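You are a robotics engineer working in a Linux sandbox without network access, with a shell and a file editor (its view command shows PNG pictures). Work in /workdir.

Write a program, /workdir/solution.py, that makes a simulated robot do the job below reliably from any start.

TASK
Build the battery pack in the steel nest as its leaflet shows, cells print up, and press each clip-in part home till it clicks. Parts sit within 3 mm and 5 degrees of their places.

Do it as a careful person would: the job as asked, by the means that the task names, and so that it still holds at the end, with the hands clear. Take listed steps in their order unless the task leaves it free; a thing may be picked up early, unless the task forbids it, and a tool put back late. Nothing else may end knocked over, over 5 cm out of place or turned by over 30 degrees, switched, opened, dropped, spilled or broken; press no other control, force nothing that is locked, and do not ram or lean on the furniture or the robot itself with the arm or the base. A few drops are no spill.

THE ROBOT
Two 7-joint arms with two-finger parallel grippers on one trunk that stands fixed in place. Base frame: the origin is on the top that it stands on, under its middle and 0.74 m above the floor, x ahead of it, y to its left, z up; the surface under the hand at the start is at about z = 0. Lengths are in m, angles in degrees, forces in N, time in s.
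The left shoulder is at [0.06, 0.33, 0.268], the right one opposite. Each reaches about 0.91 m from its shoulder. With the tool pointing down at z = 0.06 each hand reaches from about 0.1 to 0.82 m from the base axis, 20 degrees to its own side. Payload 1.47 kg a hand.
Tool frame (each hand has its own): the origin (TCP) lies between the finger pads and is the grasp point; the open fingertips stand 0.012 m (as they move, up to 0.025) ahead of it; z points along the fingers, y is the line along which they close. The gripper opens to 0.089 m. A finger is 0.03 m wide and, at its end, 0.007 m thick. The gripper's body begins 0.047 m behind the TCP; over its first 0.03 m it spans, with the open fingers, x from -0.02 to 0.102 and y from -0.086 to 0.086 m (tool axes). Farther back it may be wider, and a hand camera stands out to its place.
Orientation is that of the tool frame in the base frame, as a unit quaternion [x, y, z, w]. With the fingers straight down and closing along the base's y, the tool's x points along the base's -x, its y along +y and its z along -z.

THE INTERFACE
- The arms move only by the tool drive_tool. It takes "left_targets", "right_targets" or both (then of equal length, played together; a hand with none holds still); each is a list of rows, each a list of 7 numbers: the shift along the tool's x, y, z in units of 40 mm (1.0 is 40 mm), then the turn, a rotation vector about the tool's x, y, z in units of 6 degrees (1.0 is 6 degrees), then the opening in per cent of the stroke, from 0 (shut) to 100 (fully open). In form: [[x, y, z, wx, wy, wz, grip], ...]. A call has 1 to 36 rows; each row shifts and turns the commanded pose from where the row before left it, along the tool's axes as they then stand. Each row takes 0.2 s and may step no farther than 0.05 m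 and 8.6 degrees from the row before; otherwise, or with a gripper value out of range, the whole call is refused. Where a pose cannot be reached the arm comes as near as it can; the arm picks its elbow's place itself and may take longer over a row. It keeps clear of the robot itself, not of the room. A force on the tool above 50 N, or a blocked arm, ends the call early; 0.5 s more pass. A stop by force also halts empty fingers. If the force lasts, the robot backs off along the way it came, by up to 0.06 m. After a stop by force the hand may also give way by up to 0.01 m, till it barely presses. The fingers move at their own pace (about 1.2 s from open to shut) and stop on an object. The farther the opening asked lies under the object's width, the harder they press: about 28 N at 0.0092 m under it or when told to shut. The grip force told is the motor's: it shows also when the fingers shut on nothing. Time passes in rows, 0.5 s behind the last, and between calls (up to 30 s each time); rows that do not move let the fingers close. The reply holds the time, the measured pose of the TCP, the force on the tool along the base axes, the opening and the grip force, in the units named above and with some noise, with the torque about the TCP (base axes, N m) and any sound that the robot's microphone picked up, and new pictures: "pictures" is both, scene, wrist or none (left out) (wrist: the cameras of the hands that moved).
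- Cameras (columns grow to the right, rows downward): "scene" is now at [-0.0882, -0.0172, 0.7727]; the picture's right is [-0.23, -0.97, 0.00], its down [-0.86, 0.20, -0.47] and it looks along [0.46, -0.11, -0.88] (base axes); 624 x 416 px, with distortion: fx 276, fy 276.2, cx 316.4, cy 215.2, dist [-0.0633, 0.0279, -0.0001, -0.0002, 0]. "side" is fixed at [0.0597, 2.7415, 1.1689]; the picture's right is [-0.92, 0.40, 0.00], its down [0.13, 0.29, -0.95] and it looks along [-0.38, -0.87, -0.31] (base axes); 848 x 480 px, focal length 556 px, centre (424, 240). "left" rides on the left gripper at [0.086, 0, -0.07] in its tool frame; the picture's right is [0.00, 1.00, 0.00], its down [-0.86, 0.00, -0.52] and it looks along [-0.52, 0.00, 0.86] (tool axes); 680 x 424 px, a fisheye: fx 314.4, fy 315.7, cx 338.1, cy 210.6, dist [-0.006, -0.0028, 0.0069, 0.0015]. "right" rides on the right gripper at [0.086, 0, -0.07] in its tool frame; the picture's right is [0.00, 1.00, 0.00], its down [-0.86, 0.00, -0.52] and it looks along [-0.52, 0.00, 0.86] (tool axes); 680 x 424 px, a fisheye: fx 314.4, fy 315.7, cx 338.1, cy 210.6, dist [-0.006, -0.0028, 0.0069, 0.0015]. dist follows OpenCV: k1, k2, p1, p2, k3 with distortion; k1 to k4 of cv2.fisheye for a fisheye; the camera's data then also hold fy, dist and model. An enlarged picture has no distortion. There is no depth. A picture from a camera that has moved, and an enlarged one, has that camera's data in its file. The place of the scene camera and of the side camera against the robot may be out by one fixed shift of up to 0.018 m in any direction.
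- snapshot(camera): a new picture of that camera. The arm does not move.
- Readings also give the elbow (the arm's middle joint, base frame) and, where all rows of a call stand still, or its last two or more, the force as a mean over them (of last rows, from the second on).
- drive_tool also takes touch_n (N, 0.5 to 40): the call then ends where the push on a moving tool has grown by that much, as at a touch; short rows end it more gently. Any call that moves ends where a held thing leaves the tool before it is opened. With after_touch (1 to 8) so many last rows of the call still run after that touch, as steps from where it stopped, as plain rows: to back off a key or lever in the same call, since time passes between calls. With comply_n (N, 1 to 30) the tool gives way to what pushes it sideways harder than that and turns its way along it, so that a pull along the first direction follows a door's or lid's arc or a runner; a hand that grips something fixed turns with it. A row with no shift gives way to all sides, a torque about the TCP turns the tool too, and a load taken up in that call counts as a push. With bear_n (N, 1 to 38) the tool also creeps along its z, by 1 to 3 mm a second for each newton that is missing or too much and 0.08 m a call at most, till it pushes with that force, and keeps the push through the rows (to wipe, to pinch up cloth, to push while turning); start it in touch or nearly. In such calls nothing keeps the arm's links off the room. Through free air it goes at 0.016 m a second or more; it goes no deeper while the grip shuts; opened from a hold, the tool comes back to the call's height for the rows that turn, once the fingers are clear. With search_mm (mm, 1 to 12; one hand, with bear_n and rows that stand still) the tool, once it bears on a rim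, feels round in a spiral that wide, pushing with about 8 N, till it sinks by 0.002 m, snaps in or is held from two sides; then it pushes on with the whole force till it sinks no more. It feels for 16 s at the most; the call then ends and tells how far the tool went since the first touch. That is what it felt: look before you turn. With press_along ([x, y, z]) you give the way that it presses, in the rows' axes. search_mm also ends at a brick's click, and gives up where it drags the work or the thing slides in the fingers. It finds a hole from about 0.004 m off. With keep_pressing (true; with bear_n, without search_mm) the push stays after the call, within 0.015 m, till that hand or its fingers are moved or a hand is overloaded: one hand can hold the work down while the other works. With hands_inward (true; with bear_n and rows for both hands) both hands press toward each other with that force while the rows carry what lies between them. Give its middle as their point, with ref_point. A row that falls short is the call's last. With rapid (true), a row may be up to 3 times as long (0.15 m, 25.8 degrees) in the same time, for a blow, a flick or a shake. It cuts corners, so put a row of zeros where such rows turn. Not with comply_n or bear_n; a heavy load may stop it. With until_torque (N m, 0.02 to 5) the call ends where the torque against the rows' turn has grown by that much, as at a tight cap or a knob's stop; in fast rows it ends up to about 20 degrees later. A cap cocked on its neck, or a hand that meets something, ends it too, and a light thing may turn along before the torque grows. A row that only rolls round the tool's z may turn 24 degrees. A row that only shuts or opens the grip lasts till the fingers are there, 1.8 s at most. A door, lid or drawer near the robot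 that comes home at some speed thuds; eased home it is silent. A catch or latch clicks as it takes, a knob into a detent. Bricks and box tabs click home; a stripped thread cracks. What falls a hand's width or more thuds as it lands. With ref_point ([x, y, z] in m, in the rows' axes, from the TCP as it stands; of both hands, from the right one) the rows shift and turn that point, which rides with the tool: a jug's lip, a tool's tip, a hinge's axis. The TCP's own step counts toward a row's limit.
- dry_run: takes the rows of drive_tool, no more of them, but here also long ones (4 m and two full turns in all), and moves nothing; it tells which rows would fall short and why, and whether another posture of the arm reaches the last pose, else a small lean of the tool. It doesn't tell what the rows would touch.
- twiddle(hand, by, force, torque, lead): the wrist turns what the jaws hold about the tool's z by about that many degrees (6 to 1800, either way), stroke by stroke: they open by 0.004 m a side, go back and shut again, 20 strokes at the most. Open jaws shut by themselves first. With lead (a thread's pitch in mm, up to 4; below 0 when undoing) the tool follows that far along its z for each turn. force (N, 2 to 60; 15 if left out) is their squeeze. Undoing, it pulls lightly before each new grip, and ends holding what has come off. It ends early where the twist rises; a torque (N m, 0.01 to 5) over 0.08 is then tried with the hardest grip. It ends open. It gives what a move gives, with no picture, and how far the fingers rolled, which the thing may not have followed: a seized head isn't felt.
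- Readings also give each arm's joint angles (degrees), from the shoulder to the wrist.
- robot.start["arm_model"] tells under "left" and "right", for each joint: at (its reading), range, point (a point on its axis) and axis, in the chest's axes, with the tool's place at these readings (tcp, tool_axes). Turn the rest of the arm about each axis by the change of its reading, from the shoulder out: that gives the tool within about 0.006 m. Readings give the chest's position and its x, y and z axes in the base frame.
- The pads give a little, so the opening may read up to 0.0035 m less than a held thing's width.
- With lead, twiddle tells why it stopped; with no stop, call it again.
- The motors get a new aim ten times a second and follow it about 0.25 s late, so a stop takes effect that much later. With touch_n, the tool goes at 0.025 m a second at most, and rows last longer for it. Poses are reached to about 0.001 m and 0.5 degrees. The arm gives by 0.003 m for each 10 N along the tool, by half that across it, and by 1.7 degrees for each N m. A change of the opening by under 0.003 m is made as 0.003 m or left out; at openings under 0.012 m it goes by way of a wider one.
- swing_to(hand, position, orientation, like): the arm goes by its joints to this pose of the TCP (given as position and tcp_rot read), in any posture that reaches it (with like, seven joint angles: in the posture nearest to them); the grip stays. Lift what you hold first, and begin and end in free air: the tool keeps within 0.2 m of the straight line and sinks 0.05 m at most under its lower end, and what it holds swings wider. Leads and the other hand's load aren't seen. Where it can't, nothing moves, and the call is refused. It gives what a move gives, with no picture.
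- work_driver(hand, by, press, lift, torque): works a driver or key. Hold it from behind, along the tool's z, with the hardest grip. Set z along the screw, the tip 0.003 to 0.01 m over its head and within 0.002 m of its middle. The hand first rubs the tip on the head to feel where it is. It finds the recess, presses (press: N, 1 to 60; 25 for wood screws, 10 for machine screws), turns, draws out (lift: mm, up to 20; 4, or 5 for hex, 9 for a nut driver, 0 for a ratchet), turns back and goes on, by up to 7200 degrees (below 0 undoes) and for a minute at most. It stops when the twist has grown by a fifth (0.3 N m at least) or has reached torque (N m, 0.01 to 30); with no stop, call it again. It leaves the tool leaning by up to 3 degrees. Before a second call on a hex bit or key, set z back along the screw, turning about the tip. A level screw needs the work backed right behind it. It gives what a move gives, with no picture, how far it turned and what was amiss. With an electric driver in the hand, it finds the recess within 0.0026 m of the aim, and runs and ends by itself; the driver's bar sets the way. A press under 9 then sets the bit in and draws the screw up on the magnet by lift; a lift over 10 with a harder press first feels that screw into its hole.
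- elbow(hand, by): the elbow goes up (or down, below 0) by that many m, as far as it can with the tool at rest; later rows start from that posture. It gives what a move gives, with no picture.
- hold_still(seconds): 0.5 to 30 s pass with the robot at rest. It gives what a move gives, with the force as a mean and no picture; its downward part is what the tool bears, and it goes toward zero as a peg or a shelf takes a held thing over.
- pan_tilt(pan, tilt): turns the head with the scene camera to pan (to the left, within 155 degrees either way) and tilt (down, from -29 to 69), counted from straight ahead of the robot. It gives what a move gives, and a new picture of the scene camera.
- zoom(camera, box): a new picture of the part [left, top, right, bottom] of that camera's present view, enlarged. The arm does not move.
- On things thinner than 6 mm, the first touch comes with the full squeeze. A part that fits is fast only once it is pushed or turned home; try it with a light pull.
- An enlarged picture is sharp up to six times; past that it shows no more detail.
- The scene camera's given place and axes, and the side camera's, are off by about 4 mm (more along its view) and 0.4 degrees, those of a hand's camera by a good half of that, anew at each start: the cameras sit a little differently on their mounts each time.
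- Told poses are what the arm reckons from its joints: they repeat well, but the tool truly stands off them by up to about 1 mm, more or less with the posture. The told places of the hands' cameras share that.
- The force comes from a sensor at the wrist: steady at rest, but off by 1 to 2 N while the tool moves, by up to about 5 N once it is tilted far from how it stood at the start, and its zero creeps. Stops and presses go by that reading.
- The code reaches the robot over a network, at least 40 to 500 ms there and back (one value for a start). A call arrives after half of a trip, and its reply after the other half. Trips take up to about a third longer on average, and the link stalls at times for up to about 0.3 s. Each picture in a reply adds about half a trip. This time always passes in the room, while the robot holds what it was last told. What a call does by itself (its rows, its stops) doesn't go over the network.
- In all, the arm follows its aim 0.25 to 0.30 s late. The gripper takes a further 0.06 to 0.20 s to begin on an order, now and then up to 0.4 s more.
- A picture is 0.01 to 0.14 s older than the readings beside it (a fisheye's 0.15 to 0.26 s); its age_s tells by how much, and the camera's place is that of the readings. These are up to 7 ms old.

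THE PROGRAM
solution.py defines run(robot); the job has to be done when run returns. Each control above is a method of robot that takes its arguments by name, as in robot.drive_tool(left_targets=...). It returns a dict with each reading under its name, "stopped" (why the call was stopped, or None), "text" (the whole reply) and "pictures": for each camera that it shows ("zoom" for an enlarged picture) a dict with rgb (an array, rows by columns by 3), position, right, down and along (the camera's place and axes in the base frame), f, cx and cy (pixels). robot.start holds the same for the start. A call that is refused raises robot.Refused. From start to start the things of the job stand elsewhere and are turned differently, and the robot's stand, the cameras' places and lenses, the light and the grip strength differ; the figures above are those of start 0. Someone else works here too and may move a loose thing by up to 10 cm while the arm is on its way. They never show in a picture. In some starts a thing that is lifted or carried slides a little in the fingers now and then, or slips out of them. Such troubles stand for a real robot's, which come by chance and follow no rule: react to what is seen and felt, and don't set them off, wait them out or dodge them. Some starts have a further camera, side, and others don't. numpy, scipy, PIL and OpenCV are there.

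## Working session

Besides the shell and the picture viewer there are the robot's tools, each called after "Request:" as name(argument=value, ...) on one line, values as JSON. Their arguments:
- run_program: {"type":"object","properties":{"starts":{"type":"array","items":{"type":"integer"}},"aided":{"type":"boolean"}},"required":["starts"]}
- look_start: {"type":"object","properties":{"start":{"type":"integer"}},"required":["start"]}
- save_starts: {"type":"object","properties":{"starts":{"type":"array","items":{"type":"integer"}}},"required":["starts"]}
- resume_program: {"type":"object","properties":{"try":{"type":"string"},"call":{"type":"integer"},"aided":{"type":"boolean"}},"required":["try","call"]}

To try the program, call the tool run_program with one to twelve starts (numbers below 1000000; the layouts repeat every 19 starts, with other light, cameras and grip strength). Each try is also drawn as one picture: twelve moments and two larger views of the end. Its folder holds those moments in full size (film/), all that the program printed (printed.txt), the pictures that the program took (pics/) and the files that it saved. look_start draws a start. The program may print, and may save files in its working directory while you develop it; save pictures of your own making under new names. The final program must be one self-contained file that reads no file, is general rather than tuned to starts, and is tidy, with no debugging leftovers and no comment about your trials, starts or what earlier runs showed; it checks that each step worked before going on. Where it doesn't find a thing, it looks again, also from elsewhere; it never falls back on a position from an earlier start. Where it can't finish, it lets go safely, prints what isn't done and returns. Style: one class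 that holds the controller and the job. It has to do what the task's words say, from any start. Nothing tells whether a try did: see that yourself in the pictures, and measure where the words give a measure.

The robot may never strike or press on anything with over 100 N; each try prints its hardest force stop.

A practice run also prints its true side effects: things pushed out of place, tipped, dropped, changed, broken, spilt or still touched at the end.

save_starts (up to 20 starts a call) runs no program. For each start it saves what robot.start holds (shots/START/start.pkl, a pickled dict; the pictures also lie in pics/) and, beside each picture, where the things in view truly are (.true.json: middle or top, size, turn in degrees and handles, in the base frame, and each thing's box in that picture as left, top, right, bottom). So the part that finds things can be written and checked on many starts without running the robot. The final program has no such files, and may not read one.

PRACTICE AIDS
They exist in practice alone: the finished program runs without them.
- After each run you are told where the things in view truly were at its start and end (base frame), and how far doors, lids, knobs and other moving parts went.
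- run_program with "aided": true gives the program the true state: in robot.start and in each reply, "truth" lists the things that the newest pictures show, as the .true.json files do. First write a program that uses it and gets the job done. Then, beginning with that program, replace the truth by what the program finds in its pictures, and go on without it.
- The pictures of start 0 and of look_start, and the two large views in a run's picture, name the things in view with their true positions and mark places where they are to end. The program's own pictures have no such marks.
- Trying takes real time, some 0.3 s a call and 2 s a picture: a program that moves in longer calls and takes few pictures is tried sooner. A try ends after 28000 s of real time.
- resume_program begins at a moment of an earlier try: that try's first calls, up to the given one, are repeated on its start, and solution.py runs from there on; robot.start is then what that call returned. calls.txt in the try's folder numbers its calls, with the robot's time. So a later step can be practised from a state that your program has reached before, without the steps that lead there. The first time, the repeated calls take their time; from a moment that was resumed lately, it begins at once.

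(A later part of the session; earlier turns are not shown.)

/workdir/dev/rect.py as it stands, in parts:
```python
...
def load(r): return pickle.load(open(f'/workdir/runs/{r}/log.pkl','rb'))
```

```bash
cd /workdir/dev; grep -n "best_plan\|<pick\|put_away\|<bring\|travel\|^install\|held thing\|<inspect\|<locate -> F" /workdir/runs/037_start123/log.txt | cut -c1-150 | sed -n 1,110p
```

```text
33:install(chassis) @90 t444
37:  best_plan(chassis) -> right SEAT cost1.4 w53.9 lean0/0 tip[0.  0.  1.8]
43:    #110 drive {} p[ 260.3 -136.5   74.4] F[ 0.2  0.4 -0.1] gap47.6 g0 stopped in row 6 (right hand): the held thing left the tool; the commanded p
46:  put_away() @112 t495
48:    <bring -> False
56:  best_plan(chassis) -> right SEAT cost1.8 w53.9 lean5/5 tip[-1.1  0.   2.2]
66:      #153 drive {} p[ 288.  -221.4   80.7] F[ 0.1  0.1 -0.2] gap47.6 g0 stopped in row 8 (right hand): the held thing left the tool; the commanded
70:  <bring -> False
71:  put_away() @162 t591
73:    <bring -> False
81:  best_plan(chassis) -> right SEAT cost2.4 w53.9 lean10/10 tip[6.1 0.  3.4]
98:  <inspect -> None [0.2 0.4 0.6]r[0.1 0.2 0. ] off0.5,0.9
100:install(protection board) @221 t715
104:  best_plan(protection board) -> right SEAT cost2.3 w40.8 lean0/0 tip[-2.   0.  -2.1]
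120:  <inspect -> None [-0.4  0.8  1.5]r[-0.2 -0.1  0. ] off0.9,1.6
130:  <inspect -> None [0.  0.3 0.4]r[-0.  -0.1 -0.1] off0.3,0.4
132:install(cell) @281 t857
136:  best_plan(cell) -> right SEAT cost1.2 w35.9 lean0/0 tip[3.1 0.  4. ]
152:  <inspect -> None [-0.1  0.9  0.9]r[-1.3 -0.2 -0.1] off1.2,1.4
154:install(spacer pad) @322 t948
158:  best_plan(spacer pad) -> right rough cost5.6 w36.0 lean0/0 tip[-0.  -1.  -1.1]
163:    #340 drive {} p[ 364.3 -579.9   36.7] F[-0.8  0.   2.6] gap30.7 g4 stopped in row 1 (right hand): the held thing left the tool; the commanded 
164:    #341 drive {} p[ 363.5 -579.7   54.1] F[-0.2  0.  -0.2] gap26.5 g0 stopped in row 3 (right hand): the held thing left the tool; the commanded 
166:  put_away() @341 t998
168:    <bring -> False
176:  best_plan(spacer pad) -> right rough cost6.3 w54.0 lean20/20 tip[0.1 0.1 2.2]
183:  <pick -> False
190:  best_plan(spacer pad) -> right SEAT cost3.9 w36.0 lean14/0 tip[-0.   0.   2.5]
210:  <inspect -> None [0.9 1.1 1.2]r[-1.2  1.3 -0.2] off1.7,2.4
212:install(cell) @446 t1242
216:  best_plan(cell) -> right SEAT cost1.8 w35.9 lean0/0 tip[3.1 0.  4. ]
220:  <pick -> False
230:  best_plan(cell) -> right SEAT cost1.8 w35.9 lean0/0 tip[3.1 0.  4. ]
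246:  <inspect -> None [0.6 0.1 1.2]r[-0.4  0.1 -0.1] off0.7,1.4
248:install(tab bridge) @531 t1455
263:  best_plan(tab bridge) -> right rough cost11.4 w24.0 lean40/40 tip[ 5.3  3.3 11.6]
279:  best_plan(tab bridge) -> right SEAT cost5.8 w28.0 lean55/35 tip[ 9.1  0.  14.2]
303:      #629 drive {} p[ 422.  -453.1  109.1] F[ 0.4  0.3 -0.4] gap20.3 g0 stopped in row 25 (right hand): the held thing left the tool; the command
307:  <bring -> False
308:  put_away() @638 t1717
310:    <bring -> False
333:  best_plan(tab bridge) -> right rough cost10.3 w24.0 lean0/0 tip[ 0.8  0.  11.6]
347:  best_plan(tab bridge) -> right stand cost7.3 w28.0 lean55/35 tip[-8.5  0.   9.7]
357:    #806 drive {} p[ 404.3 -186.8  120.3] F[-0.4  0.4  0.6] gap22.4 g0 stopped in row 24 (right hand): the held thing left the tool; the commanded
360:  <bring -> False
361:  put_away() @813 t2145
363:    <bring -> False
371:  best_plan(tab bridge) -> right stand cost10.2 w28.0 lean25/65 tip[-2.3  0.  14.9]
377:    travel(right) -> False
378:  <pick -> False
386:  best_plan(tab bridge) -> right rough cost10.2 w24.0 lean0/0 tip[ 0.8  0.  11.6]
400:  best_plan(tab bridge) -> left stand cost8.2 w28.0 lean40/50 tip[-5.4  0.  13.4]
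419:  best_plan(tab bridge) -> right SEAT cost2.5 w28.0 lean15/15 tip[ 8.3  0.  11.9]
436:  <inspect -> None [-0.7  0.6  1.9]r[-0.2  0.6 -0.1] off0.9,2.1
445:  <inspect -> None [0.1 0.4 0.4]r[ 0.1 -1.3 -0.2] off0.6,0.5
447:install(terminal block) @990 t2537
454:  best_plan(terminal block) -> right SEAT cost7.2 w22.0 lean40/50 tip[12.4  0.  19.3]
474:  <inspect -> None [-0.3 -0.4  1.8]r[0.3 0.5 0.7] off0.7,1.9
487:  <inspect -> None [-0.2  0.7  0.5]r[0.6 0.2 0.1] off0.7,0.6
489:install(fuse) @1078 t2714
493:  best_plan(fuse) -> right rough cost13.5 w20.0 lean0/0 tip[-1.5 -0.  12.2]
508:  best_plan(fuse) -> right holder cost9.5 w19.0 lean60/30 tip[11.5  0.   9.2]
526:  best_plan(fuse) -> right SEAT cost2.8 w19.0 lean10/10 tip[-11.2   0.   14.8]
550:  <inspect -> None [-1.2  0.7  3.9]r[-0.6  2.9 -0.8] off1.4,4.1
561:  <inspect -> None [-0.8  0.6  0.7]r[ 0.1  0.2 -0.7] off1.1,0.7
563:install(cover) @1209 t2988
567:  best_plan(cover) -> right SEAT cost1.0 w53.9 lean0/0 tip[-0.   0.  23.8]
584:  <inspect -> None [-0.5  0.6  1.4]r[ 0.  -0.   0.2] off1.1,1.4
594:  <inspect -> None [-0.6  0.3  0.2]r[-0.1  0.  -0. ] off0.7,0.3
596:install(terminal cap) @1271 t3114
600:  best_plan(terminal cap) -> right stand cost9.7 w28.1 lean30/60 tip[6.3 0.  2.5]
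617:  best_plan(terminal cap) -> right SEAT cost5.2 w28.1 lean40/50 tip[ 1.6  0.  11.9]
647:  <inspect -> None [-0.6  0.3  1.7]r[ 0.6 -0.9  0.1] off0.9,1.9
657:  <inspect -> None [-0.1  0.5  0.3]r[ 1.  -0.6 -0. ] off0.5,0.6
```

```bash
cd /workdir/dev; grep -n -A48 "^install(cover)" /workdir/runs/037_start120/log.txt | cut -c1-175; python - <<'EOF'
import pickle
T=pickle.load(open('/workdir/runs/037_start120/truth.pkl','rb'))
for n in ('pack cover','pack chassis','assembly nest'):
    last=None
    for c,t in T[n]:
        s=(t['centre'],t['yaw'],t['tilt'])
        if 815<c<875 and s!=last: print(n,c,s)
        last=s
T=pickle.load(open('/workdir/runs/037_start118/truth.pkl','rb'))
print([x for x in T['work t-shirt'] if x[0] in(318,358)])
EOF
grep -n "ELBOW\|best_plan" /workdir/runs/037_start118/log.txt | cut -c1-150 | head -30
```

```text
396:install(cover) @795 t2977
397-  locate(cover) @795 t2977
398-    identify o096 e0.95 c0.97 ev1.70 st23 [-113.   111.7   -0.2]r[ 0.1  0.1 -0.7] mk-0.0
399-  <locate -> True [-113.   111.7   -0. ]r[-0.  -0.  -0.7]
400-  best_plan(cover) -> right SEAT cost0.4 w53.9 lean0/0 tip[-0.   0.  23.8]
401-  pick(cover) @803 t2990
402-    #804 drive {} p[269.8  -5.9 162.9] F[-0.4  0.8 -0.6] gap60.5 g0  
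403-    fit pick o097 e0.97 c0.99 ev1.50 st1 [-113.1  112.2    0.2]r[ 0.1  0.2 -0.6] d[0.4 0.  0.2]
404-    #811 drive {'touch_n': 2.5} p[332.  -17.2  51.2] F[0.4 0.7 0.7] gap60.5 g0  
405-    #813 drive {} p[332.  -17.2  51.4] F[0.5 0.7 0.6] gap53.9 g16  
406-    fit <genexpr> o098 e0.96 c1.00 ev1.40 st0 [-112.8  111.7   44.2]r[ 0.   0.2 -0.5] d[ 0.  -0.   0.4]
407-  <measure_load -> True [-0.   0.  44.4]r[   0.  -180.     0.1]
408-  bring([.]) @816 t3011
409-      fit sight o099 e0.81 c0.59 ev1.16 st4 [-2.1 -0.6 17.6]r[-0.1  0.1  0.1] d[-0.6  2.1  2.6]
410-      fit <genexpr> o100 e0.97 c1.00 ev1.41 st0 [  0.3 -55.5  89.9]r[-0.3  0.1  0.1] d[-0.1  0.   0.2]
411-    <measure_load -> True [ 0.  -0.1 44.3]r[ -0.  180.    0.1]
412-      #825 drive {'touch_n': 4} p[ 219.8 -128.7   82.8] F[ 0.7  0.3 -0.2] gap53.9 g16 TOUCH 
413-      feel(right) -> 6.83
414-      #828 drive {'touch_n': 4} p[ 220.1 -128.4   80.7] F[ 0.3 -1.6  0.9] gap53.9 g17 TOUCH 
415-      feel(right) -> 4.75
416-      #830 drive {} p[ 219.5 -126.2   83.9] F[0.9 0.5 0.1] gap53.9 g16  ['heard: pop']
417-      #831 drive {'touch_n': 4} p[ 219.5 -127.8   80.8] F[ 0.3 -2.   0.8] gap53.9 g16 TOUCH 
418-      feel(right) -> 4.80
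419-      #834 drive {'touch_n': 4} p[ 220.9 -127.3   81.9] F[0.2 0.6 0.5] gap53.9 g16 TOUCH 
420-      feel(right) -> 5.93
421-      #837 drive {'touch_n': 4} p[ 218.8 -128.2   79.8] F[ 1.5  0.1 -0.4] gap53.9 g17 TOUCH 
422-      feel(right) -> 3.83
423-  follow_nest() @839 t3073
424-    fit measure_nest o101 e0.70 c0.72 ev0.80 st2 [-0.9 -0.2  0. ]r[0. 0. 0.] d[-0.2  0.9  0. ]
425-  <follow_nest -> None [-0.  0.  0.]r[0. 0. 0.]
426-  inspect(cover) @853 t3094
427-    fit inspect o102 e0.97 c0.96 ev1.63 st7 [-0.6 -0.7 24.6]r[0.2 0.1 0.1]
428-  <inspect -> None [-0.6 -0.7  1.8]r[0.2 0.1 0.1] off1.2,2.0
429-  press(cover) @861 t3105
430-    #865 drive {'touch_n': 3.0} p[ 221.  -130.3   86.3] F[0.5 0.3 1.3] gap0.0 g22 TOUCH 
431-    feel(right) -> 4.37
432-    #866 drive {} p[ 221.4 -130.    86.1] F[-0.4 -1.5  6. ] gap0.0 g22  
433-    #867 drive {} p[ 221.3 -130.    85.9] F[ 0.9 -2.5 10.2] gap0.0 g22  
434-    #868 drive {} p[ 221.3 -130.    85.8] F[-0.2 -2.3 14.4] gap0.0 g22  
435-    #869 drive {} p[ 221.7 -130.    85.7] F[-1.  -2.1 18.6] gap0.0 g22  
436-    #870 drive {} p[ 221.4 -130.3   84.7] F[ 0.4 -4.4 21.4] gap0.0 g22  ['heard: snap']
437-  inspect(cover) @872 t3133
438-    fit inspect o103 e0.96 c0.95 ev1.61 st12 [-0.5 -0.5 22.9]r[ 0.3 -0.   0. ]
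439-  <inspect -> None [-0.5 -0.5  0.1]r[ 0.3 -0.   0. ] off0.9,0.2
440-<install -> True
441-install(terminal cap) @881 t3146
442-  locate(terminal cap) @881 t3146
443-    identify o104 e0.88 c0.97 ev1.00 st5 [283.7 209.2  -3.1]r[ -36.2  -12.3 -138.9] mk-0.0
444-  <locate -> True [283.7 209.2  -3.5]r[ -36.2  -12.3 -138.9]
pack cover 818 ([0.165, -0.13, 0.112], -90.0, 0)
pack cover 823 ([0.22, -0.127, 0.095], -90.0, 0)
pack cover 824 ([0.22, -0.128, 0.094], -90.0, 0)
pack cover 825 ([0.22, -0.129, 0.054], -90.0, 0)
pack cover 826 ([0.22, -0.128, 0.057], -90.0, 0)
pack cover 828 ([0.22, -0.128, 0.052], -90.0, 0)
pack cover 829 ([0.219, -0.128, 0.054], -90.0, 0)
pack cover 830 ([0.219, -0.126, 0.055], -90.0, 0)
pack cover 831 ([0.219, -0.128, 0.052], -90.0, 0)
pack cover 832 ([0.219, -0.126, 0.055], -90.0, 0)
pack cover 833 ([0.221, -0.127, 0.054], -90.0, 0)
pack cover 834 ([0.221, -0.127, 0.053], -90.0, 1)
pack cover 835 ([0.221, -0.127, 0.056], -90.0, 1)
pack cover 836 ([0.219, -0.128, 0.057], -90.0, 1)
pack cover 837 ([0.219, -0.128, 0.051], -90.0, 1)
pack cover 838 ([0.219, -0.129, 0.047], -90.0, 0)
pack cover 866 ([0.22, -0.128, 0.047], -90.0, 0)
pack cover 870 ([0.22, -0.129, 0.046], -90.0, 0)
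pack chassis 825 ([0.22, -0.129, 0.038], -90.0, 0)
pack chassis 826 ([0.22, -0.129, 0.039], -90.0, 1)
pack chassis 828 ([0.22, -0.129, 0.038], -90.0, 0)
pack chassis 833 ([0.221, -0.129, 0.038], -90.0, 0)
pack chassis 836 ([0.22, -0.129, 0.038], -90.0, 0)
assembly nest 831 ([0.22, -0.129, 0.018], -90.0, 0)
[(318, {'name': 'work t-shirt', 'centre': [0.134, -0.544, 0.046], 'corners': [[0.033, -0.638, 0.014], [0.229, -0.624, 0.005], [0.251, -0.498, 0.009], [0.049, -0.457, 0.07]], 'top_z': 0.141, 'own_corners': [[0.092, -0.641, 0.002], [0.11, -0.61, 0.002], [0.174, -0.641, 0.031], [0.16, -0.639, 0.004]], 'lies_open': 0.12, 'neck': [0.156, -0.485, 0.079]}), (358, {'name': 'work t-shirt', 'centre': [0.129, -0.537, 0.04], 'corners': [[0.048, -0.433, 0.039], [0.031, -0.637, 0.014], [0.227, -0.621, 0.004], [0.252, -0.485, 0.012]], 'top_z': 0.116, 'own_corners': [[0.092, -0.641, 0.002], [0.11, -0.61, 0.002], [0.175, -0.637, 0.035], [0.16, -0.638, 0.007]], 'lies_open': 0.14, 'neck': [0.156, -0.467, 0.061]})]
26:  best_plan(chassis) -> right SEAT cost0.3 w53.9 lean6/0 tip[0.  0.  1.8]
48:  best_plan(protection board) -> right SEAT cost1.6 w40.8 lean0/0 tip[-2.   0.  -2.1]
85:  best_plan(cell) -> right SEAT cost0.5 w35.9 lean0/0 tip[3.1 0.  4. ]
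107:  best_plan(spacer pad) -> right SEAT cost1.0 w36.0 lean0/0 tip[0.  0.  0.5]
130:  best_plan(cell) -> right SEAT cost1.3 w35.9 lean7/0 tip[3.1 0.  4. ]
139:      #277 ELBOW [ 318.9 -475.9  279.9] j[140.7 -89.9 -77.5 145.9 -79.8  96.5  17.3]
143:      #282 ELBOW [ 320.  -474.9  281. ] j[141.  -89.6 -77.7 145.7 -79.7  96.7  17.4]
144:      #283 ELBOW [ 320.  -474.1  281.2] j[141.2 -89.7 -77.7 145.3 -79.4  96.7  16.7]
146:      #284 ELBOW [ 320.1 -475.1  275.1] j[140.8 -90.3 -80.4 146.1 -82.3  95.7  16.8]
148:    #285 ELBOW [ 319.9 -474.9  276. ] j[140.8 -90.2 -80.4 146.  -82.2  95.7  17.1]
149:    #286 ELBOW [ 319.9 -472.9  283.9] j[141.2 -89.1 -77.7 145.4 -79.4  96.5  17.2]
151:    #287 ELBOW [ 321.  -473.1  284. ] j[141.3 -89.1 -77.7 145.3 -79.3  96.5  17.2]
159:  best_plan(tab bridge) -> right SEAT cost7.5 w28.0 lean20/70 tip[ 0.8  0.  20.4]
169:      #319 ELBOW [ -25.  -610.2  213. ] j[  63.7  -96.6 -113.7  164.6  -43.6   55.7  -70. ]
170:      #320 ELBOW [ -41.9 -607.9  242.2] j[  61.9  -88.6 -129.   172.1  -64.6   35.7  -72.1]
174:      #325 ELBOW [ -41.9 -608.   240. ] j[  62.   -89.1 -129.   171.7  -63.9   36.1  -72.2]
175:      #326 ELBOW [ -41.9 -608.   240. ] j[  62.   -89.  -129.   171.7  -63.9   36.1  -72.2]
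177:      #327 ELBOW [ -28.1 -612.1  232.1] j[  65.6  -89.6 -135.8  168.2  -67.5   33.4  -75.6]
178:    #328 ELBOW [ -26.  -613.1  234. ] j[  66.   -89.4 -135.7  168.2  -68.    33.1  -74.9]
179:    #329 ELBOW [ -37.2 -610.   242. ] j[  63.   -88.4 -130.   171.3  -64.6   35.1  -72.7]
181:    #330 ELBOW [ -37.2 -610.   242. ] j[  63.1  -88.5 -130.1  171.2  -64.6   35.1  -72.8]
198:  best_plan(terminal block) -> right SEAT cost0.2 w12.0 lean0/0 tip[ 0.   0.  24.6]
230:  best_plan(fuse) -> right rough cost15.4 w19.0 lean20/20 tip[  3.8 -14.6   9.2]
245:  best_plan(fuse) -> right holder cost9.5 w19.0 lean55/35 tip[-10.8   0.    7.1]
266:  best_plan(fuse) -> right SEAT cost3.2 w19.0 lean10/10 tip[-11.2   0.   14.8]
304:  best_plan(cover) -> right SEAT cost0.4 w53.9 lean0/0 tip[-0.   0.  23.8]
337:  best_plan(terminal cap) -> right SEAT cost0.7 w18.1 lean0/0 tip[ 0.  -0.   4.8]
```

```bash
cd /workdir/dev; ls; wc -l src/*; ls /workdir/runs | tail -15
```

```text
a.png
a_dry.py
a_dry2.py
a_dry3.py
b.png
b1.py
b2.py
b3.py
b4.py
base0.py
body_d.pkl
bund.py
bundle.py
cal.pkl
cal2.pkl
core0.py
data.py
dry_feat.pkl
e1.py
e10.py
e2.py
e3.py
e4.py
e5.py
e6.py
e7.py
e8.py
e9.py
ed1.py
ed2.py
ed3.py
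edit.py
fit1.py
fit2.py
fits0.pkl
fits1.pkl
harness.py
inhand.pkl
lg.sh
lst.py
m0.png
m1.png
mj.py
mk.py
mkx.sh
ml.py
mlog.py
models0.py
mont.py
o0.txt
o1.txt
old55.py
p1.py
p10.py
p11.py
p12.py
p13.py
p13_0.txt
p13_1.txt
p13f.py
p14.py
p15.py
p16.py
p17.py
p18.py
p19.py
p2.py
p20.py
p21.py
p22.py
p23.py
p24.py
p25.py
p26.py
p3.py
p4.py
p5.py
p6.py
p7.py
p8.py
p9.py
q1.py
q10.py
q2.py
q3.py
q4.py
q5.py
q6.py
q7.py
q8.py
q9.py
r3.py
rect.py
rect2.py
rp.py
scenes.pkl
src
src_014
src_017
src_022
src_034
src_036
st1.py
st2.py
st3.py
st4.py
st5.py
st6.py
t_body.py
t_collect.py
t_dry.py
t_dry2.py
t_fing.py
t_fuse.py
t_pole.py
t_reach.py
t_tour.py
td1.py
td2.py
td3.py
td4.py
v.txt
white.pkl
    78 src/00_geometry.py
   290 src/10_shapes.py
   120 src/15_grips.py
   131 src/20_pictures.py
    22 src/30_class.py
   269 src/40_arm.py
    90 src/50_camera.py
   139 src/55_match.py
   185 src/60_find.py
   161 src/70_plan.py
   261 src/80_handle.py
   107 src/90_job.py
  1853 total
036_start109
036_start110
036_start111
037_start112
037_start113
037_start114
037_start115
037_start116
037_start117
037_start118
037_start119
037_start120
037_start121
037_start122
037_start123
```

```bash
cd /workdir/dev; cat src/80_handle*
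```

```text
    # ------------------------------------------------------------------------- handling parts

    def feel(self, hand, goal, force=3.0, step=1.5):
        """Moves gently toward the goal till something is in the way. Gives how far short of the goal that is."""
        way = unit((goal - self.aim[hand])[:3, 3])
        self.drive(hand, [goal], step, touch_n=force)
        return max(0, (goal - self.tool(hand))[:3, 3] @ way - RECOIL) if self.reading["stopped"] else 0

    def bear_down(self, hand, goal, limit):
        """Pushes down toward the goal, harder and harder up to the limit or a click, and eases off again.

        The arm gives under the load, sideways too, so it is steered to keep the push on its line.
        """
        start, unloaded, clicks = self.aim[hand], self.force(hand), self.clicks
        for _ in range(18):
            force, tool = self.force(hand) - unloaded, self.tool(hand)
            if tool[2, 3] < goal[2, 3] or force[2] > (limit - 1 if self.clicks == clicks else 12):
                break
            line = goal if self.load else blend(start, goal, np.clip(force[2] / 10, 0, 1))
            step = 0.9 * (line - tool)[:3, 3] + (0 if self.load else GIVE * force)
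            step[2] = -GIVE[2] * min(7, limit - force[2])
            aim = shifted(self.aim[hand], step)
            self.call("drive_tool", **{hand + "_targets": self.rows(hand, [aim] * 3, 1, 8)})
            self.aim[hand] = self.tool(hand) if self.reading["stopped"] else aim
            if self.reading["stopped"]:
                break
        self.drive(hand, [pose(self.tool(hand)[:3, 3], goal[:3, :3])], 4)

    def close_up(self, hand, shape, where):
        return self.photo(hand, carry(where, shape.middle[None])[0], shape.size / 2 + 12)

    def holding(self):
        """Whether something keeps the working hand's fingers from closing as far as they were told to."""
        hand = self.working
        return self.reading[hand + "_grasp_force"] > 2 and self.gap(hand) > self.opening[hand] + 0.5

    def pick(self, part, plan):
        """Takes the part as planned and lifts it. False if it isn't in the hand then."""
        hand, shape, grasp = plan.hand, SHAPES[part.kind], plan.grasp
        up = way_out(grasp)
        lift = up * max(30, np.ptp(carry(part.pose, shape.corners)[:, 2]) + 14)
        if not self.take_over(hand):
            return False
        self.set_opening(hand, plan.width + 2 * SIDE_ROOM)
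        if not self.travel(hand, shifted(grasp, lift), plan.joints, [grasp]):
            return False
        upright = np.abs(part.pose[2, :3])
        match = self.fit(shape, part.pose, [self.close_up(hand, shape, part.pose)], self.scenery(without=part), 4,
                         np.r_[3 - 2 * upright, 0.3 + 3 * upright], FIXED)
        if match.edges < 0.55 or apart(shape, match.pose, part.pose) > 6:
            return False
        grasp = match.pose @ inv(part.pose) @ grasp
        tips = carry(plan.grasp, wire_points(fingertips(self.opening[hand]), 4))
        room = np.min(tips[:, 2] - self.relief(0, without=part)(tips)) / up[2]
        self.drive(hand, [shifted(grasp, lift * 0.6)])
        clear = self.feel(hand, shifted(grasp, 4 * up)) < 1
        beyond = room + 2 if room < 3 else 0
        short = self.feel(hand, shifted(grasp, -beyond * up), 2.5, 0.6) if clear else np.inf
        if short > beyond + 2.5:
            self.drive(hand, [shifted(grasp, lift)])
            return False
        if self.reading["stopped"]:
            grasp = shifted(grasp, (short - beyond + (room if beyond else LEAST_ROOM)) * up)
        self.drive(hand, [grasp])
        self.set_opening(hand, max(0, plan.width - SQUEEZE[part.kind]))
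        firm = 3 if part.kind in SOFT else 9
        while plan.rough and self.opening[hand] > 0 and self.reading[hand + "_grasp_force"] < firm:
            self.set_opening(hand, max(0, self.opening[hand] - 4))
        if not self.holding() or self.gap(hand) > plan.width + 3:
            self.set_opening(hand, plan.width + 2 * SIDE_ROOM)
            self.drive(hand, [shifted(grasp, lift)], 10)
            return False
        self.load = Record(hand=hand, part=part, pose=inv(plan.grip), width=plan.width, plan=plan)
        self.drive(hand, [shifted(grasp, lift)], 8)
        return True

    def measure_load(self):
        """Finds how the part lies in the hand, also if it has slid or turned there. False if that doesn't show."""
        load, shape = self.load, SHAPES[self.load.part.kind]
        if load.plan.rough:
            return self.holding()
        view = self.close_up(load.hand, shape, self.tool(load.hand) @ load.pose)
        closing = np.abs(load.pose[1, :3])
        if load.part.kind in SOFT:
            squashed = np.diag([*(1 - np.round(closing) * (1 - self.gap(load.hand) / load.width)), 1])
            shape = shape_of(placed(shape.solids, pose(shape.middle) @ squashed @ pose(-shape.middle)))

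        def merit(match):
            slid = apart(shape, match.pose, view.tool @ load.pose) / shape.size
            return match.evidence + 0.3 * match.colour - 0.003 * match.strain - 0.4 * slid

        def best_of(slides, play):
            pivot = pose((0, 0, finger_reach(load.width) - 5))
            slack = np.r_[play - (play - 0.4) * closing, 0.7 + 4 * play * closing]
            starts = [view.tool @ pivot @ pose((x, 0, z), pitch * Y) @ inv(pivot) @ load.pose for x, z, pitch in slides]
            return max((self.fit(shape, start, [view], [], 3, slack, FIXED) for start in starts), key=merit)
        match = best_of([(0, 0, 0)], 1.0)
        if match.edges < 0.85 or match.strain > 3:
            match = best_of([(0, 0, 0), (-2.5, 0, 0), (2.5, 0, 0), (0, 0, -7), (0, 0, 7)], 1.5)
        if match.edges < 0.72:
            match = best_of(lattice((-6, 0, 6), (-6, 0, 6), (-30, -15, 0, 15, 30)), 3.0)
        if match.edges > 0.55:
            load.pose = inv(view.tool) @ match.pose
        return match.edges > 0.55 and self.holding()

    def load_solids(self):
        return placed(DRAWINGS[self.load.part.kind], self.load.pose) if self.load else []

    def over(self, hand, target):
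        """The tool's pose straight above the target at which the fingers and their load clear all round there."""
        points = carry(target, wire_points(fingertips(self.opening[hand]) + self.load_solids(), 8))
        return shifted(target, max(10, 10 + np.max(self.relief(45)(points) - points[:, 2])) * Z)

    def sight(self, target, joints, goal):
        """Takes the load toward the target, to where the camera sees the goal's landmark well. Gives its pose."""
        hand, shape = self.load.hand, goal.landmark
        above, lens = self.over(hand, target), self.robot.start["pictures"][hand]
        screens = finger_solids(self.gap(hand)) + HAND_BODY[:1] + self.load_solids()

        def worth(tool):
            view = Record(rgb=lens["rgb"], f=lens["f"], centre=np.array([lens["cx"], lens["cy"]]),
                          camera=tool @ self.mount[hand], tool=tool, screens=screens)
            facing = outline_seen(shape.edges, carry(inv(goal.origin), view.camera[None, :3, 3])[0])[1]
            shown = self.in_sight(shape, goal.origin, view, self.screens(view, []), shape.edges.points)
            return np.sqrt(np.mean(shown & facing)) - norm((tool - above)[:3, 3]) / 400
        sideways = unit(target[:3, 1] * [1, 1, 0])
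        tools = [shifted(above, by * sideways + abs(by) / 3 * Z) for by in (0, -55, 55)]
        for tool in sorted(tools, key=worth, reverse=True):
            if self.holding() and self.travel(hand, tool, joints, [above, target]):
                view = self.close_up(hand, shape, goal.origin)
                view.screens = screens
                match = self.fit(shape, goal.origin, [view], [], 5, (4, 4, 1.5, 0.15, 0.15, 1.5), FIXED)
                if match.edges > 0.5:
                    return match.pose
        return None

    def land(self, aimed):
        """Lowers the load onto the aimed pose. Gives how far above that it comes to rest."""
        hand = self.load.hand
        self.drive(hand, [shifted(aimed, (self.aim[hand] - aimed)[2, 3] * Z)])
        return self.feel(hand, shifted(aimed, -1.5 * Z), 4, 1.2) - 1.5

    def insert(self, target, slack, force):
        """Lowers the load to the target, feeling round for the way in if it lands high. False if it finds none."""
        hand, clicks, heights = self.load.hand, self.clicks, []
        self.drive(hand, [self.over(hand, target)], 15)
        aims = [shifted(target, self.nest[:3, :3] @ offset) for offset in PROBES]
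        for aimed in aims:
            heights.append(self.land(aimed))
            if self.clicks > clicks or not self.holding() or heights[-1] < slack / 2 and not force:
                return self.clicks > clicks or self.holding()
            if force and heights[-1] < slack + 1:
                self.bear_down(hand, shifted(aimed, 1.5 * Z), force)
                return True
            self.drive(hand, [shifted(aimed, (heights[-1] + 3.5) * Z)])
        if min(heights) < slack and self.land(aims[np.argmin(heights)]) < slack and self.holding():
            return True
        self.drive(hand, [self.over(hand, target)], 8)
        return False

    def ways_to(self, goals):
        """The goals' poses that the load can be brought to as it lies in the hand now, the best first."""
        hand, part, ways = self.load.hand, self.load.part, []
        for goal in goals:
            tools, widths = goal.poses @ inv(self.load.pose), np.full(len(goal.poses), self.load.width)
            joints, cost = self.awkwardness(part, hand, tools, widths)
            raised = shifted(tools, (goal.short + (1.5 if goal.landmark else 3)) * Z)
            cost += self.tightness(part, raised, widths, margin=0)
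            cost += goal.costs + np.abs(joints - self.joints(hand)).max(1) / 250
            ways += [Record(goal=goal, pose=goal.poses[k], tool=tools[k], joints=joints[k], cost=cost[k])
                     for k in np.flatnonzero(np.isfinite(cost))]
        return sorted(ways, key=lambda way: way.cost)

    def bring(self, goals):
        """Takes the load to the best of the goals and lets go of it. False if it is still in the hand, or lost."""
        hand, part, unreached = self.load.hand, self.load.part, 0
        for _ in range(3):
            ways = self.ways_to(goals)[unreached:] if self.holding() else []
            if not ways:
                break
            way, slack, force, shift = ways[0], 2 * (8 + ways[0].goal.short), None, np.eye(4)
            if way.goal.landmark:
                origin = self.sight(way.tool, way.joints, way.goal)
                if origin is None:
                    unreached += 1
                    continue
                slack, force, shift = SLACK[part.kind], SETTING_FORCE.get(part.kind), origin @ inv(way.goal.origin)
            elif not self.travel(hand, self.over(hand, way.tool), way.joints, [way.tool]):
                unreached += 1
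                continue
            before = self.load.pose
            if not self.measure_load():
                break
            slid = apart(SHAPES[part.kind], before, self.load.pose)
            fits = slid < 2 or slid < 5 and any(np.allclose(other.pose, way.pose) for other in self.ways_to([way.goal]))
            if fits and self.insert(shift @ way.pose @ inv(self.load.pose), slack, force):
                self.let_go()
                return True
        return False

    def let_go(self):
        """Opens the fingers and draws them up and away."""
        hand, part, width = self.load.hand, self.load.part, self.load.width
        part.pose = self.tool(hand) @ self.load.pose
        self.load = None
        self.set_opening(hand, width + 2 * SIDE_ROOM)
        here = self.aim[hand]
        self.drive(hand, [shifted(here, (self.over(hand, here) - here)[2, 3] * way_out(here))], 8)

    def put_away(self):
        """Frees the hand: sets the load down on the kit board or where it came from, or notes that it is lost."""
        hand, part, plan = self.load.hand, self.load.part, self.load.plan
        goals = [Record(**{**vars(goal), "costs": goal.costs + 3 * turns})
                 for turns in range(3) for goal in self.stages(part, hand, turns)]
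        if self.bring(goals):
            return
        if self.holding():
            self.travel(hand, shifted(self.over(hand, plan.grasp), 15 * Z), plan.joints)
        if self.holding():
            self.feel(hand, shifted(self.aim[hand], -self.aim[hand][2, 3] * Z))
            self.let_go()
        else:
            part.pose = self.tool(hand) @ self.load.pose
            part.last_seen = self.middle_of(part) * [1, 1, 0] + 13 * Z
            part.pose, self.load = None, None
            self.drive(hand, [self.over(hand, self.aim[hand])], 8)

    def move(self, part, plan):
        """Carries the plan out. False if that went wrong; the hand is empty afterwards in any case."""
        if self.pick(part, plan) and self.measure_load() and self.bring([plan.goal]):
            return True
        part.failed.append(plan.grasp)
        if self.load:
            self.put_away()
        return False

    def press(self, part):
        """Sets the shut fingertips on top of the part and presses it home, drawing it upright if it leans."""
        shape = SHAPES[part.kind]
        upright = 0.85 * shape.high[2] * (Z - part.pose[:3, 2]) * [1, 1, 0]
        summit = shape.corners[shape.corners[:, 2] > shape.high[2] - 0.5]
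        spot = self.pack() @ part.seat @ pose((*(summit.min(0) + summit.max(0))[:2] / 2, shape.high[2]))
        tools = np.array([spot @ pose(turn=yaw * Z) @ POINTING_DOWN @ pose((x, 0, -finger_reach(0)))
                          for yaw in range(0, 360, 90) for x in (-9, -6, 0, 6, 9)])
        points = carry(tools, wire_points(fingertips(0), 3))
        tight = sum(weight * ((points[..., 2] - self.relief(margin, without=part)(points)).min(1) < 1)
                    for margin, weight in ((1.5, 100), (3.5, 3)))
        for hand in self.hands():
            joints, cost = self.awkwardness(part, hand, tools, np.zeros(len(tools)))
            cost += tight + norm((tools - spot)[:, :2, 3], axis=1) / 4 + np.abs(joints - self.joints(hand)).max(1) / 250
            for k in np.argsort(cost)[:min(3, np.sum(cost < 100))]:
                if not self.take_over(hand):
                    break
                self.set_opening(hand, 0)
                if self.travel(hand, self.over(hand, tools[k]), joints[k], [shifted(tools[k], -15 * Z)]):
                    above = self.aim[hand]
                    if self.feel(hand, shifted(tools[k], -2 * Z)) < SLACK[part.kind] + 6:
                        self.bear_down(hand, shifted(self.aim[hand], upright - 15 * Z), HARDEST_PUSH)
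                    self.drive(hand, [above], 8)
                    return
```

```bash
cd /workdir/dev; cat src/30_class.py src/90_job.py; cat src/70_plan.py
```

```text
class PackBuilder:
    """Drives the robot, keeps track of what lies where, and does the job."""

    def __init__(self, robot):
        self.robot = robot
        self.reading = robot.start
        self.chest = pose(1000 * np.array(robot.start["chest position"]), np.transpose(robot.start["chest axes"]))
        self.aim = {hand: self.tool(hand) for hand in HANDS}
        self.agreed = dict.fromkeys(HANDS, 1)
        self.opening = dict.fromkeys(HANDS, FULL_OPENING)
        self.mount = {hand: inv(self.aim[hand]) @ camera_pose(robot.start["pictures"][hand]) for hand in HANDS}
        self.calibrated = set()
        self.whites = {hand: [] for hand in HANDS}
        self.working = None
        self.load = None
        self.board = None
        self.nest = None
        self.clicks = 0
        self.bumps = []
        self.parts = [Record(kind=kind, seat=pose(place), clips=clips, home=False, pose=None, last_seen=None,
                             rivals=[], missed_at=[], failed=[]) for kind, place, clips in STEPS]

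    # -------------------------------------------------------------------------------- the job

    def off_seat(self, part):
        """How far each of the part's corners is from its place."""
        shape, seat = SHAPES[part.kind], self.pack() @ part.seat
        offs = [carry(twin, shape.corners) - carry(seat, shape.corners) for twin in alike(part.kind, part.pose)]
        return min(offs, key=norm)

    def in_seat(self, part, allowance=0):
        """Whether the part lies in its seat; a clip-in part may still have to be pressed."""
        if part.pose is None:
            return False
        off = self.off_seat(part)
        sideways = norm(off[:, :2], axis=1)
        if part.kind in SETTING_FORCE:
            sideways *= 1 - 0.03 * SHAPES[part.kind].corners[:, 2]
        return sideways.max() < 2.8 + allowance and off[:, 2].max() < SLACK[part.kind] + 1.2 + allowance

    def inspect(self, part):
        """Measures the part in the pack against the nest, from two sides. It has no pose then if it isn't there."""
        shape, seat, views = SHAPES[part.kind], self.pack() @ part.seat, []
        pack = placed(self.built(), self.pack()) + placed(shape.solids, seat)
        part.pose, part.last_seen = None, carry(seat, shape.middle[None])[0]
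        for attempt in range(4):
            views += filter(None, [self.look_at(part.last_seen, max(70, shape.size / 2 + 25), 230, 35, views)])
            if attempt == 0 or not views:
                continue
            aligned = self.fit(SHAPES["nest"], self.nest, views[-2:], pack, 4, FIXED, MOUNT_PLAY).views
            starts, slack = [shifted(seat, rise * Z) for rise in (0, 2, 4, 7)], (1.5, 1.5, 2, 3, 3, 3)
            match = max((self.fit(shape, start, aligned, self.scenery(), 2.5, slack, FIXED) for start in starts),
                        key=lambda match: match.evidence)
            if match.edges > 0.6 and match.colour > 0.45:
                part.pose = match.pose
            if part.pose is not None or match.edges < 0.35:
                return

    def secure(self, part, clicks):
        """Presses the part if it stands in its socket and hasn't clicked since that count. True if it is home then."""
        if part.clips and self.clicks == clicks and self.in_seat(part):
            self.press(part)
            self.inspect(part)
        if part.clips:
            part.home = self.clicks > clicks or self.in_seat(part) and self.off_seat(part)[:, 2].mean() < 0.6
        else:
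            part.home = self.in_seat(part)
        if part.home:
            part.pose = self.pack() @ part.seat
        return part.home

    def neighbours(self, part):
        """The loose parts that are thought to lie near this one."""
        loose = [other for other in self.parts if other is not part and not other.home and other.pose is not None]
        return [other for other in loose if norm(self.middle_of(other) - self.middle_of(part))
                < 60 + (SHAPES[other.kind].size + SHAPES[part.kind].size) / 2]

    def install(self, part):
        """Brings the part into its seat, by way of other places if need be, and makes sure that it is home."""
        blocked = 0
        for _ in range(16):
            if blocked > 2 or not self.locate(part) or self.secure(part, self.clicks):
                break
            if part.pose is None:
                continue
            plan, clicks = self.best_plan(part), self.clicks
            if plan is None:
                blocked += 1
                for other in self.neighbours(part):
                    self.locate(other)
                continue
            if not self.move(part, plan) or plan.goal.final and norm(self.off_seat(part)[:, :2].mean(0)) > 1.8:
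                self.follow_nest()
            if self.in_seat(part, allowance=2):
                self.inspect(part)
                if self.secure(part, clicks):
                    break
        return part.home

    def build(self):
        """Finds everything and then installs the parts in the leaflet's order, as long as each one gets home."""
        if not self.find_kit():
            return
        for part in self.survey(self.parts):
            self.locate(part)
        for part in self.parts:
            if not self.install(part):
                return

    def stand_clear(self):
        """Sets down whatever is still held and takes the hand away from the work."""
        if self.load:
            self.put_away()
        if self.working:
            self.park(self.working)

    def run(self):
        """Does the job and leaves the hands empty and clear, however far it got."""
        for stage in (self.build, self.stand_clear):
            try:
                stage()
            except (self.robot.Refused, ValueError) as trouble:
                print("Stopped:", trouble)
        left = [part.kind for part in self.parts if not part.home]
        print("Not done: " + ", ".join(left) if left else "The pack is built.")


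def run(robot):
    PackBuilder(robot).run()
    # ------------------------------------------------------------------------------- planning

    def pack(self):
        """The pose of the chassis in the nest."""
        return self.nest @ CHASSIS_IN_NEST

    def built(self):
        """The solids of the pack so far, in its own frame."""
        return [body for part in self.parts if part.home for body in placed(DRAWINGS[part.kind], part.seat)]

    def seats(self, part):
        """The goals that put the part into the pack.

        A goal holds the poses that would do and their costs, the shape by which the place is
        found with that shape's pose, and how far above its pose the part may come to rest.
        """
        landmark = shape_of(self.built() or placed(DRAWINGS["nest"], inv(CHASSIS_IN_NEST)))
        short = 2.5 if part.kind in SETTING_FORCE else 0
        return [Record(poses=seat[None], costs=0, landmark=landmark, origin=self.pack(), short=short, final=True)
                for seat in alike(part.kind, self.pack() @ part.seat) if seat[2, 2] > 0]

    def stands(self, part, hand, lying):
        """The goal that sets the part down on a free spot of the kit board, lying like this but turned any way."""
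        shape = SHAPES[part.kind]
        spots = carry(self.board, lattice(spaced(-250, 250, 12), spaced(-60, 190, 12), [0]))
        room = sum(self.relief(margin + shape.size / 2, without=part)(spots) < spots[:, 2] + 1
                   for margin in (5, 15, 25, 40))
        footprint = spots[:, None] + shape.size / 2 * lattice([-1, 1], [-1, 1], [0])
        on_board = self.relief(0, without=part)(footprint).min(1) > spots[:, 2] - 1
        dislike = 0.6 * (4 - room) + ((norm(spots - self.column(hand), axis=1) - 380) / 170) ** 2
        dislike += 30 * ((room == 0) | ~on_board)
        chosen = []
        for k in np.argsort(dislike):
            if len(chosen) < 3 and all(norm(spots[k] - spots[other]) > 60 for other in chosen):
                chosen.append(k)
        centred = pose(turn=lying[:3, :3]) @ pose(-shape.middle)
        turns = np.array([pose(turn=yaw * Z) @ centred for yaw in range(0, 360, 30)])
        corners = carry(turns[0], shape.corners)
        poses = np.concatenate([shifted(turns, spots[k] - corners[:, 2].min() * Z) for k in chosen])
        footing = np.delete(shape.high - shape.low, np.argmax(np.abs(lying[2, :3]))).min()
        costs = np.repeat(dislike[chosen], len(turns)) + np.ptp(corners[:, 2]) / footing / 3 + EXTRA_MOVE
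        return Record(poses=poses, costs=costs, landmark=None, short=0, final=False)

    def stages(self, part, hand, turns_left):
        """The goals that set the part down so many quarter turns from upright. The fuse stands only in its holder."""
        if part.kind == "fuse" and turns_left == 0:
            origin = self.board @ FUSE_IN_HOLDER
            return [Record(poses=seat[None], costs=EXTRA_MOVE, landmark=FUSE_HOLDER, origin=origin, short=2.5,
                           final=False) for seat in alike("fuse", origin)]
        return [self.stands(part, hand, lying) for lying in RESTING[part.kind][::40]
                if np.abs(lying[2, :3]).max() > 0.99 and turns_to_go(lying) == turns_left]

    def tightness(self, part, tools, widths, margin=1):
        """How tight the fingers' ends are at each of the tool poses; infinite where they don't fit."""
        near, far = self.relief(margin, without=part), self.relief(3.5, without=part)
        lean = angle_between(tools[:, :3, 2], -Z)
        cost = np.full(len(tools), np.inf)
        for width, use in batches(np.where(lean < 76 - 4 * margin, widths, np.inf)):
            points = carry(tools[use], sweep_points(width, width + 2 * SIDE_ROOM))
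            room, wide = ((points[..., 2] - under(points)).min(1) for under in (near, far))
            cost[use] = np.where(room < LEAST_ROOM, np.inf, 0.5 * (wide < 0) + 0.15 * np.exp(-room / 1.5))
        return cost + (lean / 62) ** 2 + (lean / 66) ** 6

    def awkwardness(self, part, hand, tools, widths):
        """The arm's posture at each of the tool poses, and how awkward it is for the arm and the hand's body."""
        cost, joints = np.full(len(tools), np.inf), np.zeros((len(tools), 7))
        grounds = self.relief(4, part), self.relief(14, part), self.relief(5, part, outskirts=True)
        for width, use in batches(widths):
            opening = width + 2 * SIDE_ROOM
            points = carry(tools[use], np.vstack([HAND_BODY_POINTS, wire_points(knuckles(opening), 8)]))
            near, far, outside = ((points[..., 2] - under(points)).min(1) for under in grounds)
            leeway = self.leeway(hand, carry(tools[use], hand_points(opening)))
            dislike = np.exp(-near / 8) + 0.7 * (far < 0) + 5 * np.exp(-leeway / 14)
            dislike += (outside < 0) * (2.5 - outside / 12)
            cost[use] = np.where((near < 3) | (leeway < 3), np.inf, dislike)
        use = np.flatnonzero(np.isfinite(cost))
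        if len(use):
            joints[use], strain = self.postures(hand, tools[use])
            cost[use] += 0.6 * strain
        return joints, cost

    def reaches(self, part, hand, poses, tools, widths):
        """The postures and their awkwardness for each of the grips on the part at each of the poses."""
        pairs = (poses @ tools[:, None]).reshape(-1, 4, 4)
        joints, cost = self.awkwardness(part, hand, pairs, np.repeat(widths, len(poses)))
        return joints.reshape(len(tools), len(poses), 7), cost.reshape(len(tools), len(poses))

    def crowding(self, hand, tools):
        """A rough cost for how near the hand comes to the robot itself at each tool pose, rolled the better way."""
        outline = np.concatenate([body.corners for body in HAND_BODY])
        leeway = np.max([self.leeway(hand, carry(tools @ roll, outline)) for roll in ROLLS], axis=0)
        return 5 * np.exp(-np.maximum(leeway, -10) / 14)

    def plans(self, part, grips, lyings, hand, goals):
        """The grips with which the hand can bring the part to a goal, with the cost from each way that it may lie."""
        taking = grips.costs + self.tightness(part, lyings[0] @ grips.tools, grips.widths)
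        taking += (angle_between(lyings[0, 2, :3], grips.tools[:, :3, 1]) / 30 - 3) ** 2
        usable, found = np.flatnonzero(np.isfinite(taking)), []
        crowding = self.crowding(hand, lyings[0] @ grips.tools[usable])
        for goal in goals:
            placing = shifted(goal.poses[np.argmin(goal.costs)], goal.short * Z) @ grips.tools[usable]
            cost = taking[usable] + self.tightness(part, placing, grips.widths[usable])
            order = np.argsort(cost + crowding)[:np.isfinite(cost).sum()]
            order = order[np.sort(np.unique(grips.families[usable[order]], return_index=True)[1])]
            count, enough = 24 if goal.landmark else 10, len(found) + 4
            for first in range(0, min(len(order), 4 * count), count):
                if len(found) < enough:
                    chosen = order[first:first + count]
                    found += self.tried_grips(part, hand, lyings, goal, grips, usable[chosen], cost[chosen])
        return found

    def tried_grips(self, part, hand, lyings, goal, grips, chosen, cost):
        """The plans that the arm can carry out with the chosen grips, each rolled either way."""
        tools = np.concatenate([grips.tools[chosen] @ roll for roll in ROLLS])
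        widths, cost = np.tile(grips.widths[chosen], 2), np.tile(cost, 2)
        joints, before = self.reaches(part, hand, lyings, tools, widths)
        use, found = np.flatnonzero(np.isfinite(before).any(1)), []
        for k, ends, after in zip(use, *self.reaches(part, hand, goal.poses, tools[use], widths[use])):
            swing = np.abs(ends - joints[k][:, None]).max(2)
            costs = cost[k] + before[k] + np.min(after + goal.costs + swing / 250, axis=1)
            if np.isfinite(costs).any():
                found.append(Record(hand=hand, grasp=lyings[0] @ tools[k], grip=tools[k], width=widths[k],
                                    joints=joints[k, 0], rough=grips.rough, goal=goal, costs=costs))
        return found

    def can_take(self, plan):
        """Whether the arm can get to the plan's grasp. The robot is asked if that lies close to its own body."""
        opening = plan.width + 2 * SIDE_ROOM
        if plan.hand != self.working or self.leeway(plan.hand, carry(plan.grasp, hand_points(opening))) > 35:
            return True
        self.set_opening(plan.hand, opening)
        answers = (self.rehearse(plan.hand, [shifted(plan.grasp, rise * Z)]) for rise in (0, 60))
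        return all("no clear posture" not in answer for answer in answers)

    def best_plan(self, part):
        """The best next move for the part: into its seat, or a turn toward upright, or first out into the open."""
        shape, grips = SHAPES[part.kind], grips_on(part.kind)
        goals = {hand: self.seats(part) + self.stages(part, hand, turns_to_go(part.pose) - 1) for hand in HANDS}
        found = []

        def cost(plan):
            differences = [norm(turn_between(plan.grasp, other)) / 25 + norm((plan.grasp - other)[:3, 3]) / 150
                           for other in part.failed]
            return plan.costs[0] + sum(5 * np.exp(-difference) for difference in differences)

        def keep_best(plans):
            ranked = sorted((plan for plan in plans if np.isfinite(cost(plan))), key=cost)
            found.extend(itertools.islice(filter(self.can_take, ranked), 1))
        for hand in HANDS:
            if all(cost(plan) > 8 for plan in found):
                keep_best(self.plans(part, grips, part.pose[None], hand, goals[hand]))
        for hand in HANDS:
            if all(cost(plan) > 11 and (not plan.rough or cost(plan) > 22) for plan in found):
                clearing = self.stands(part, hand, part.pose)
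                flat = np.array([levelled(shape, lying) for lying in clearing.poses])
                onward = [plan.costs for other in HANDS for plan in self.plans(part, grips, flat, other, goals[other])]
                clearing.costs = clearing.costs + np.min([np.full(len(flat), 25.0), *onward], axis=0)
                clearing.short = 8
                keep_best(self.plans(part, pinches_on(shape, part.pose), part.pose[None], hand, [clearing]))
        return min(found, key=cost, default=None)
```

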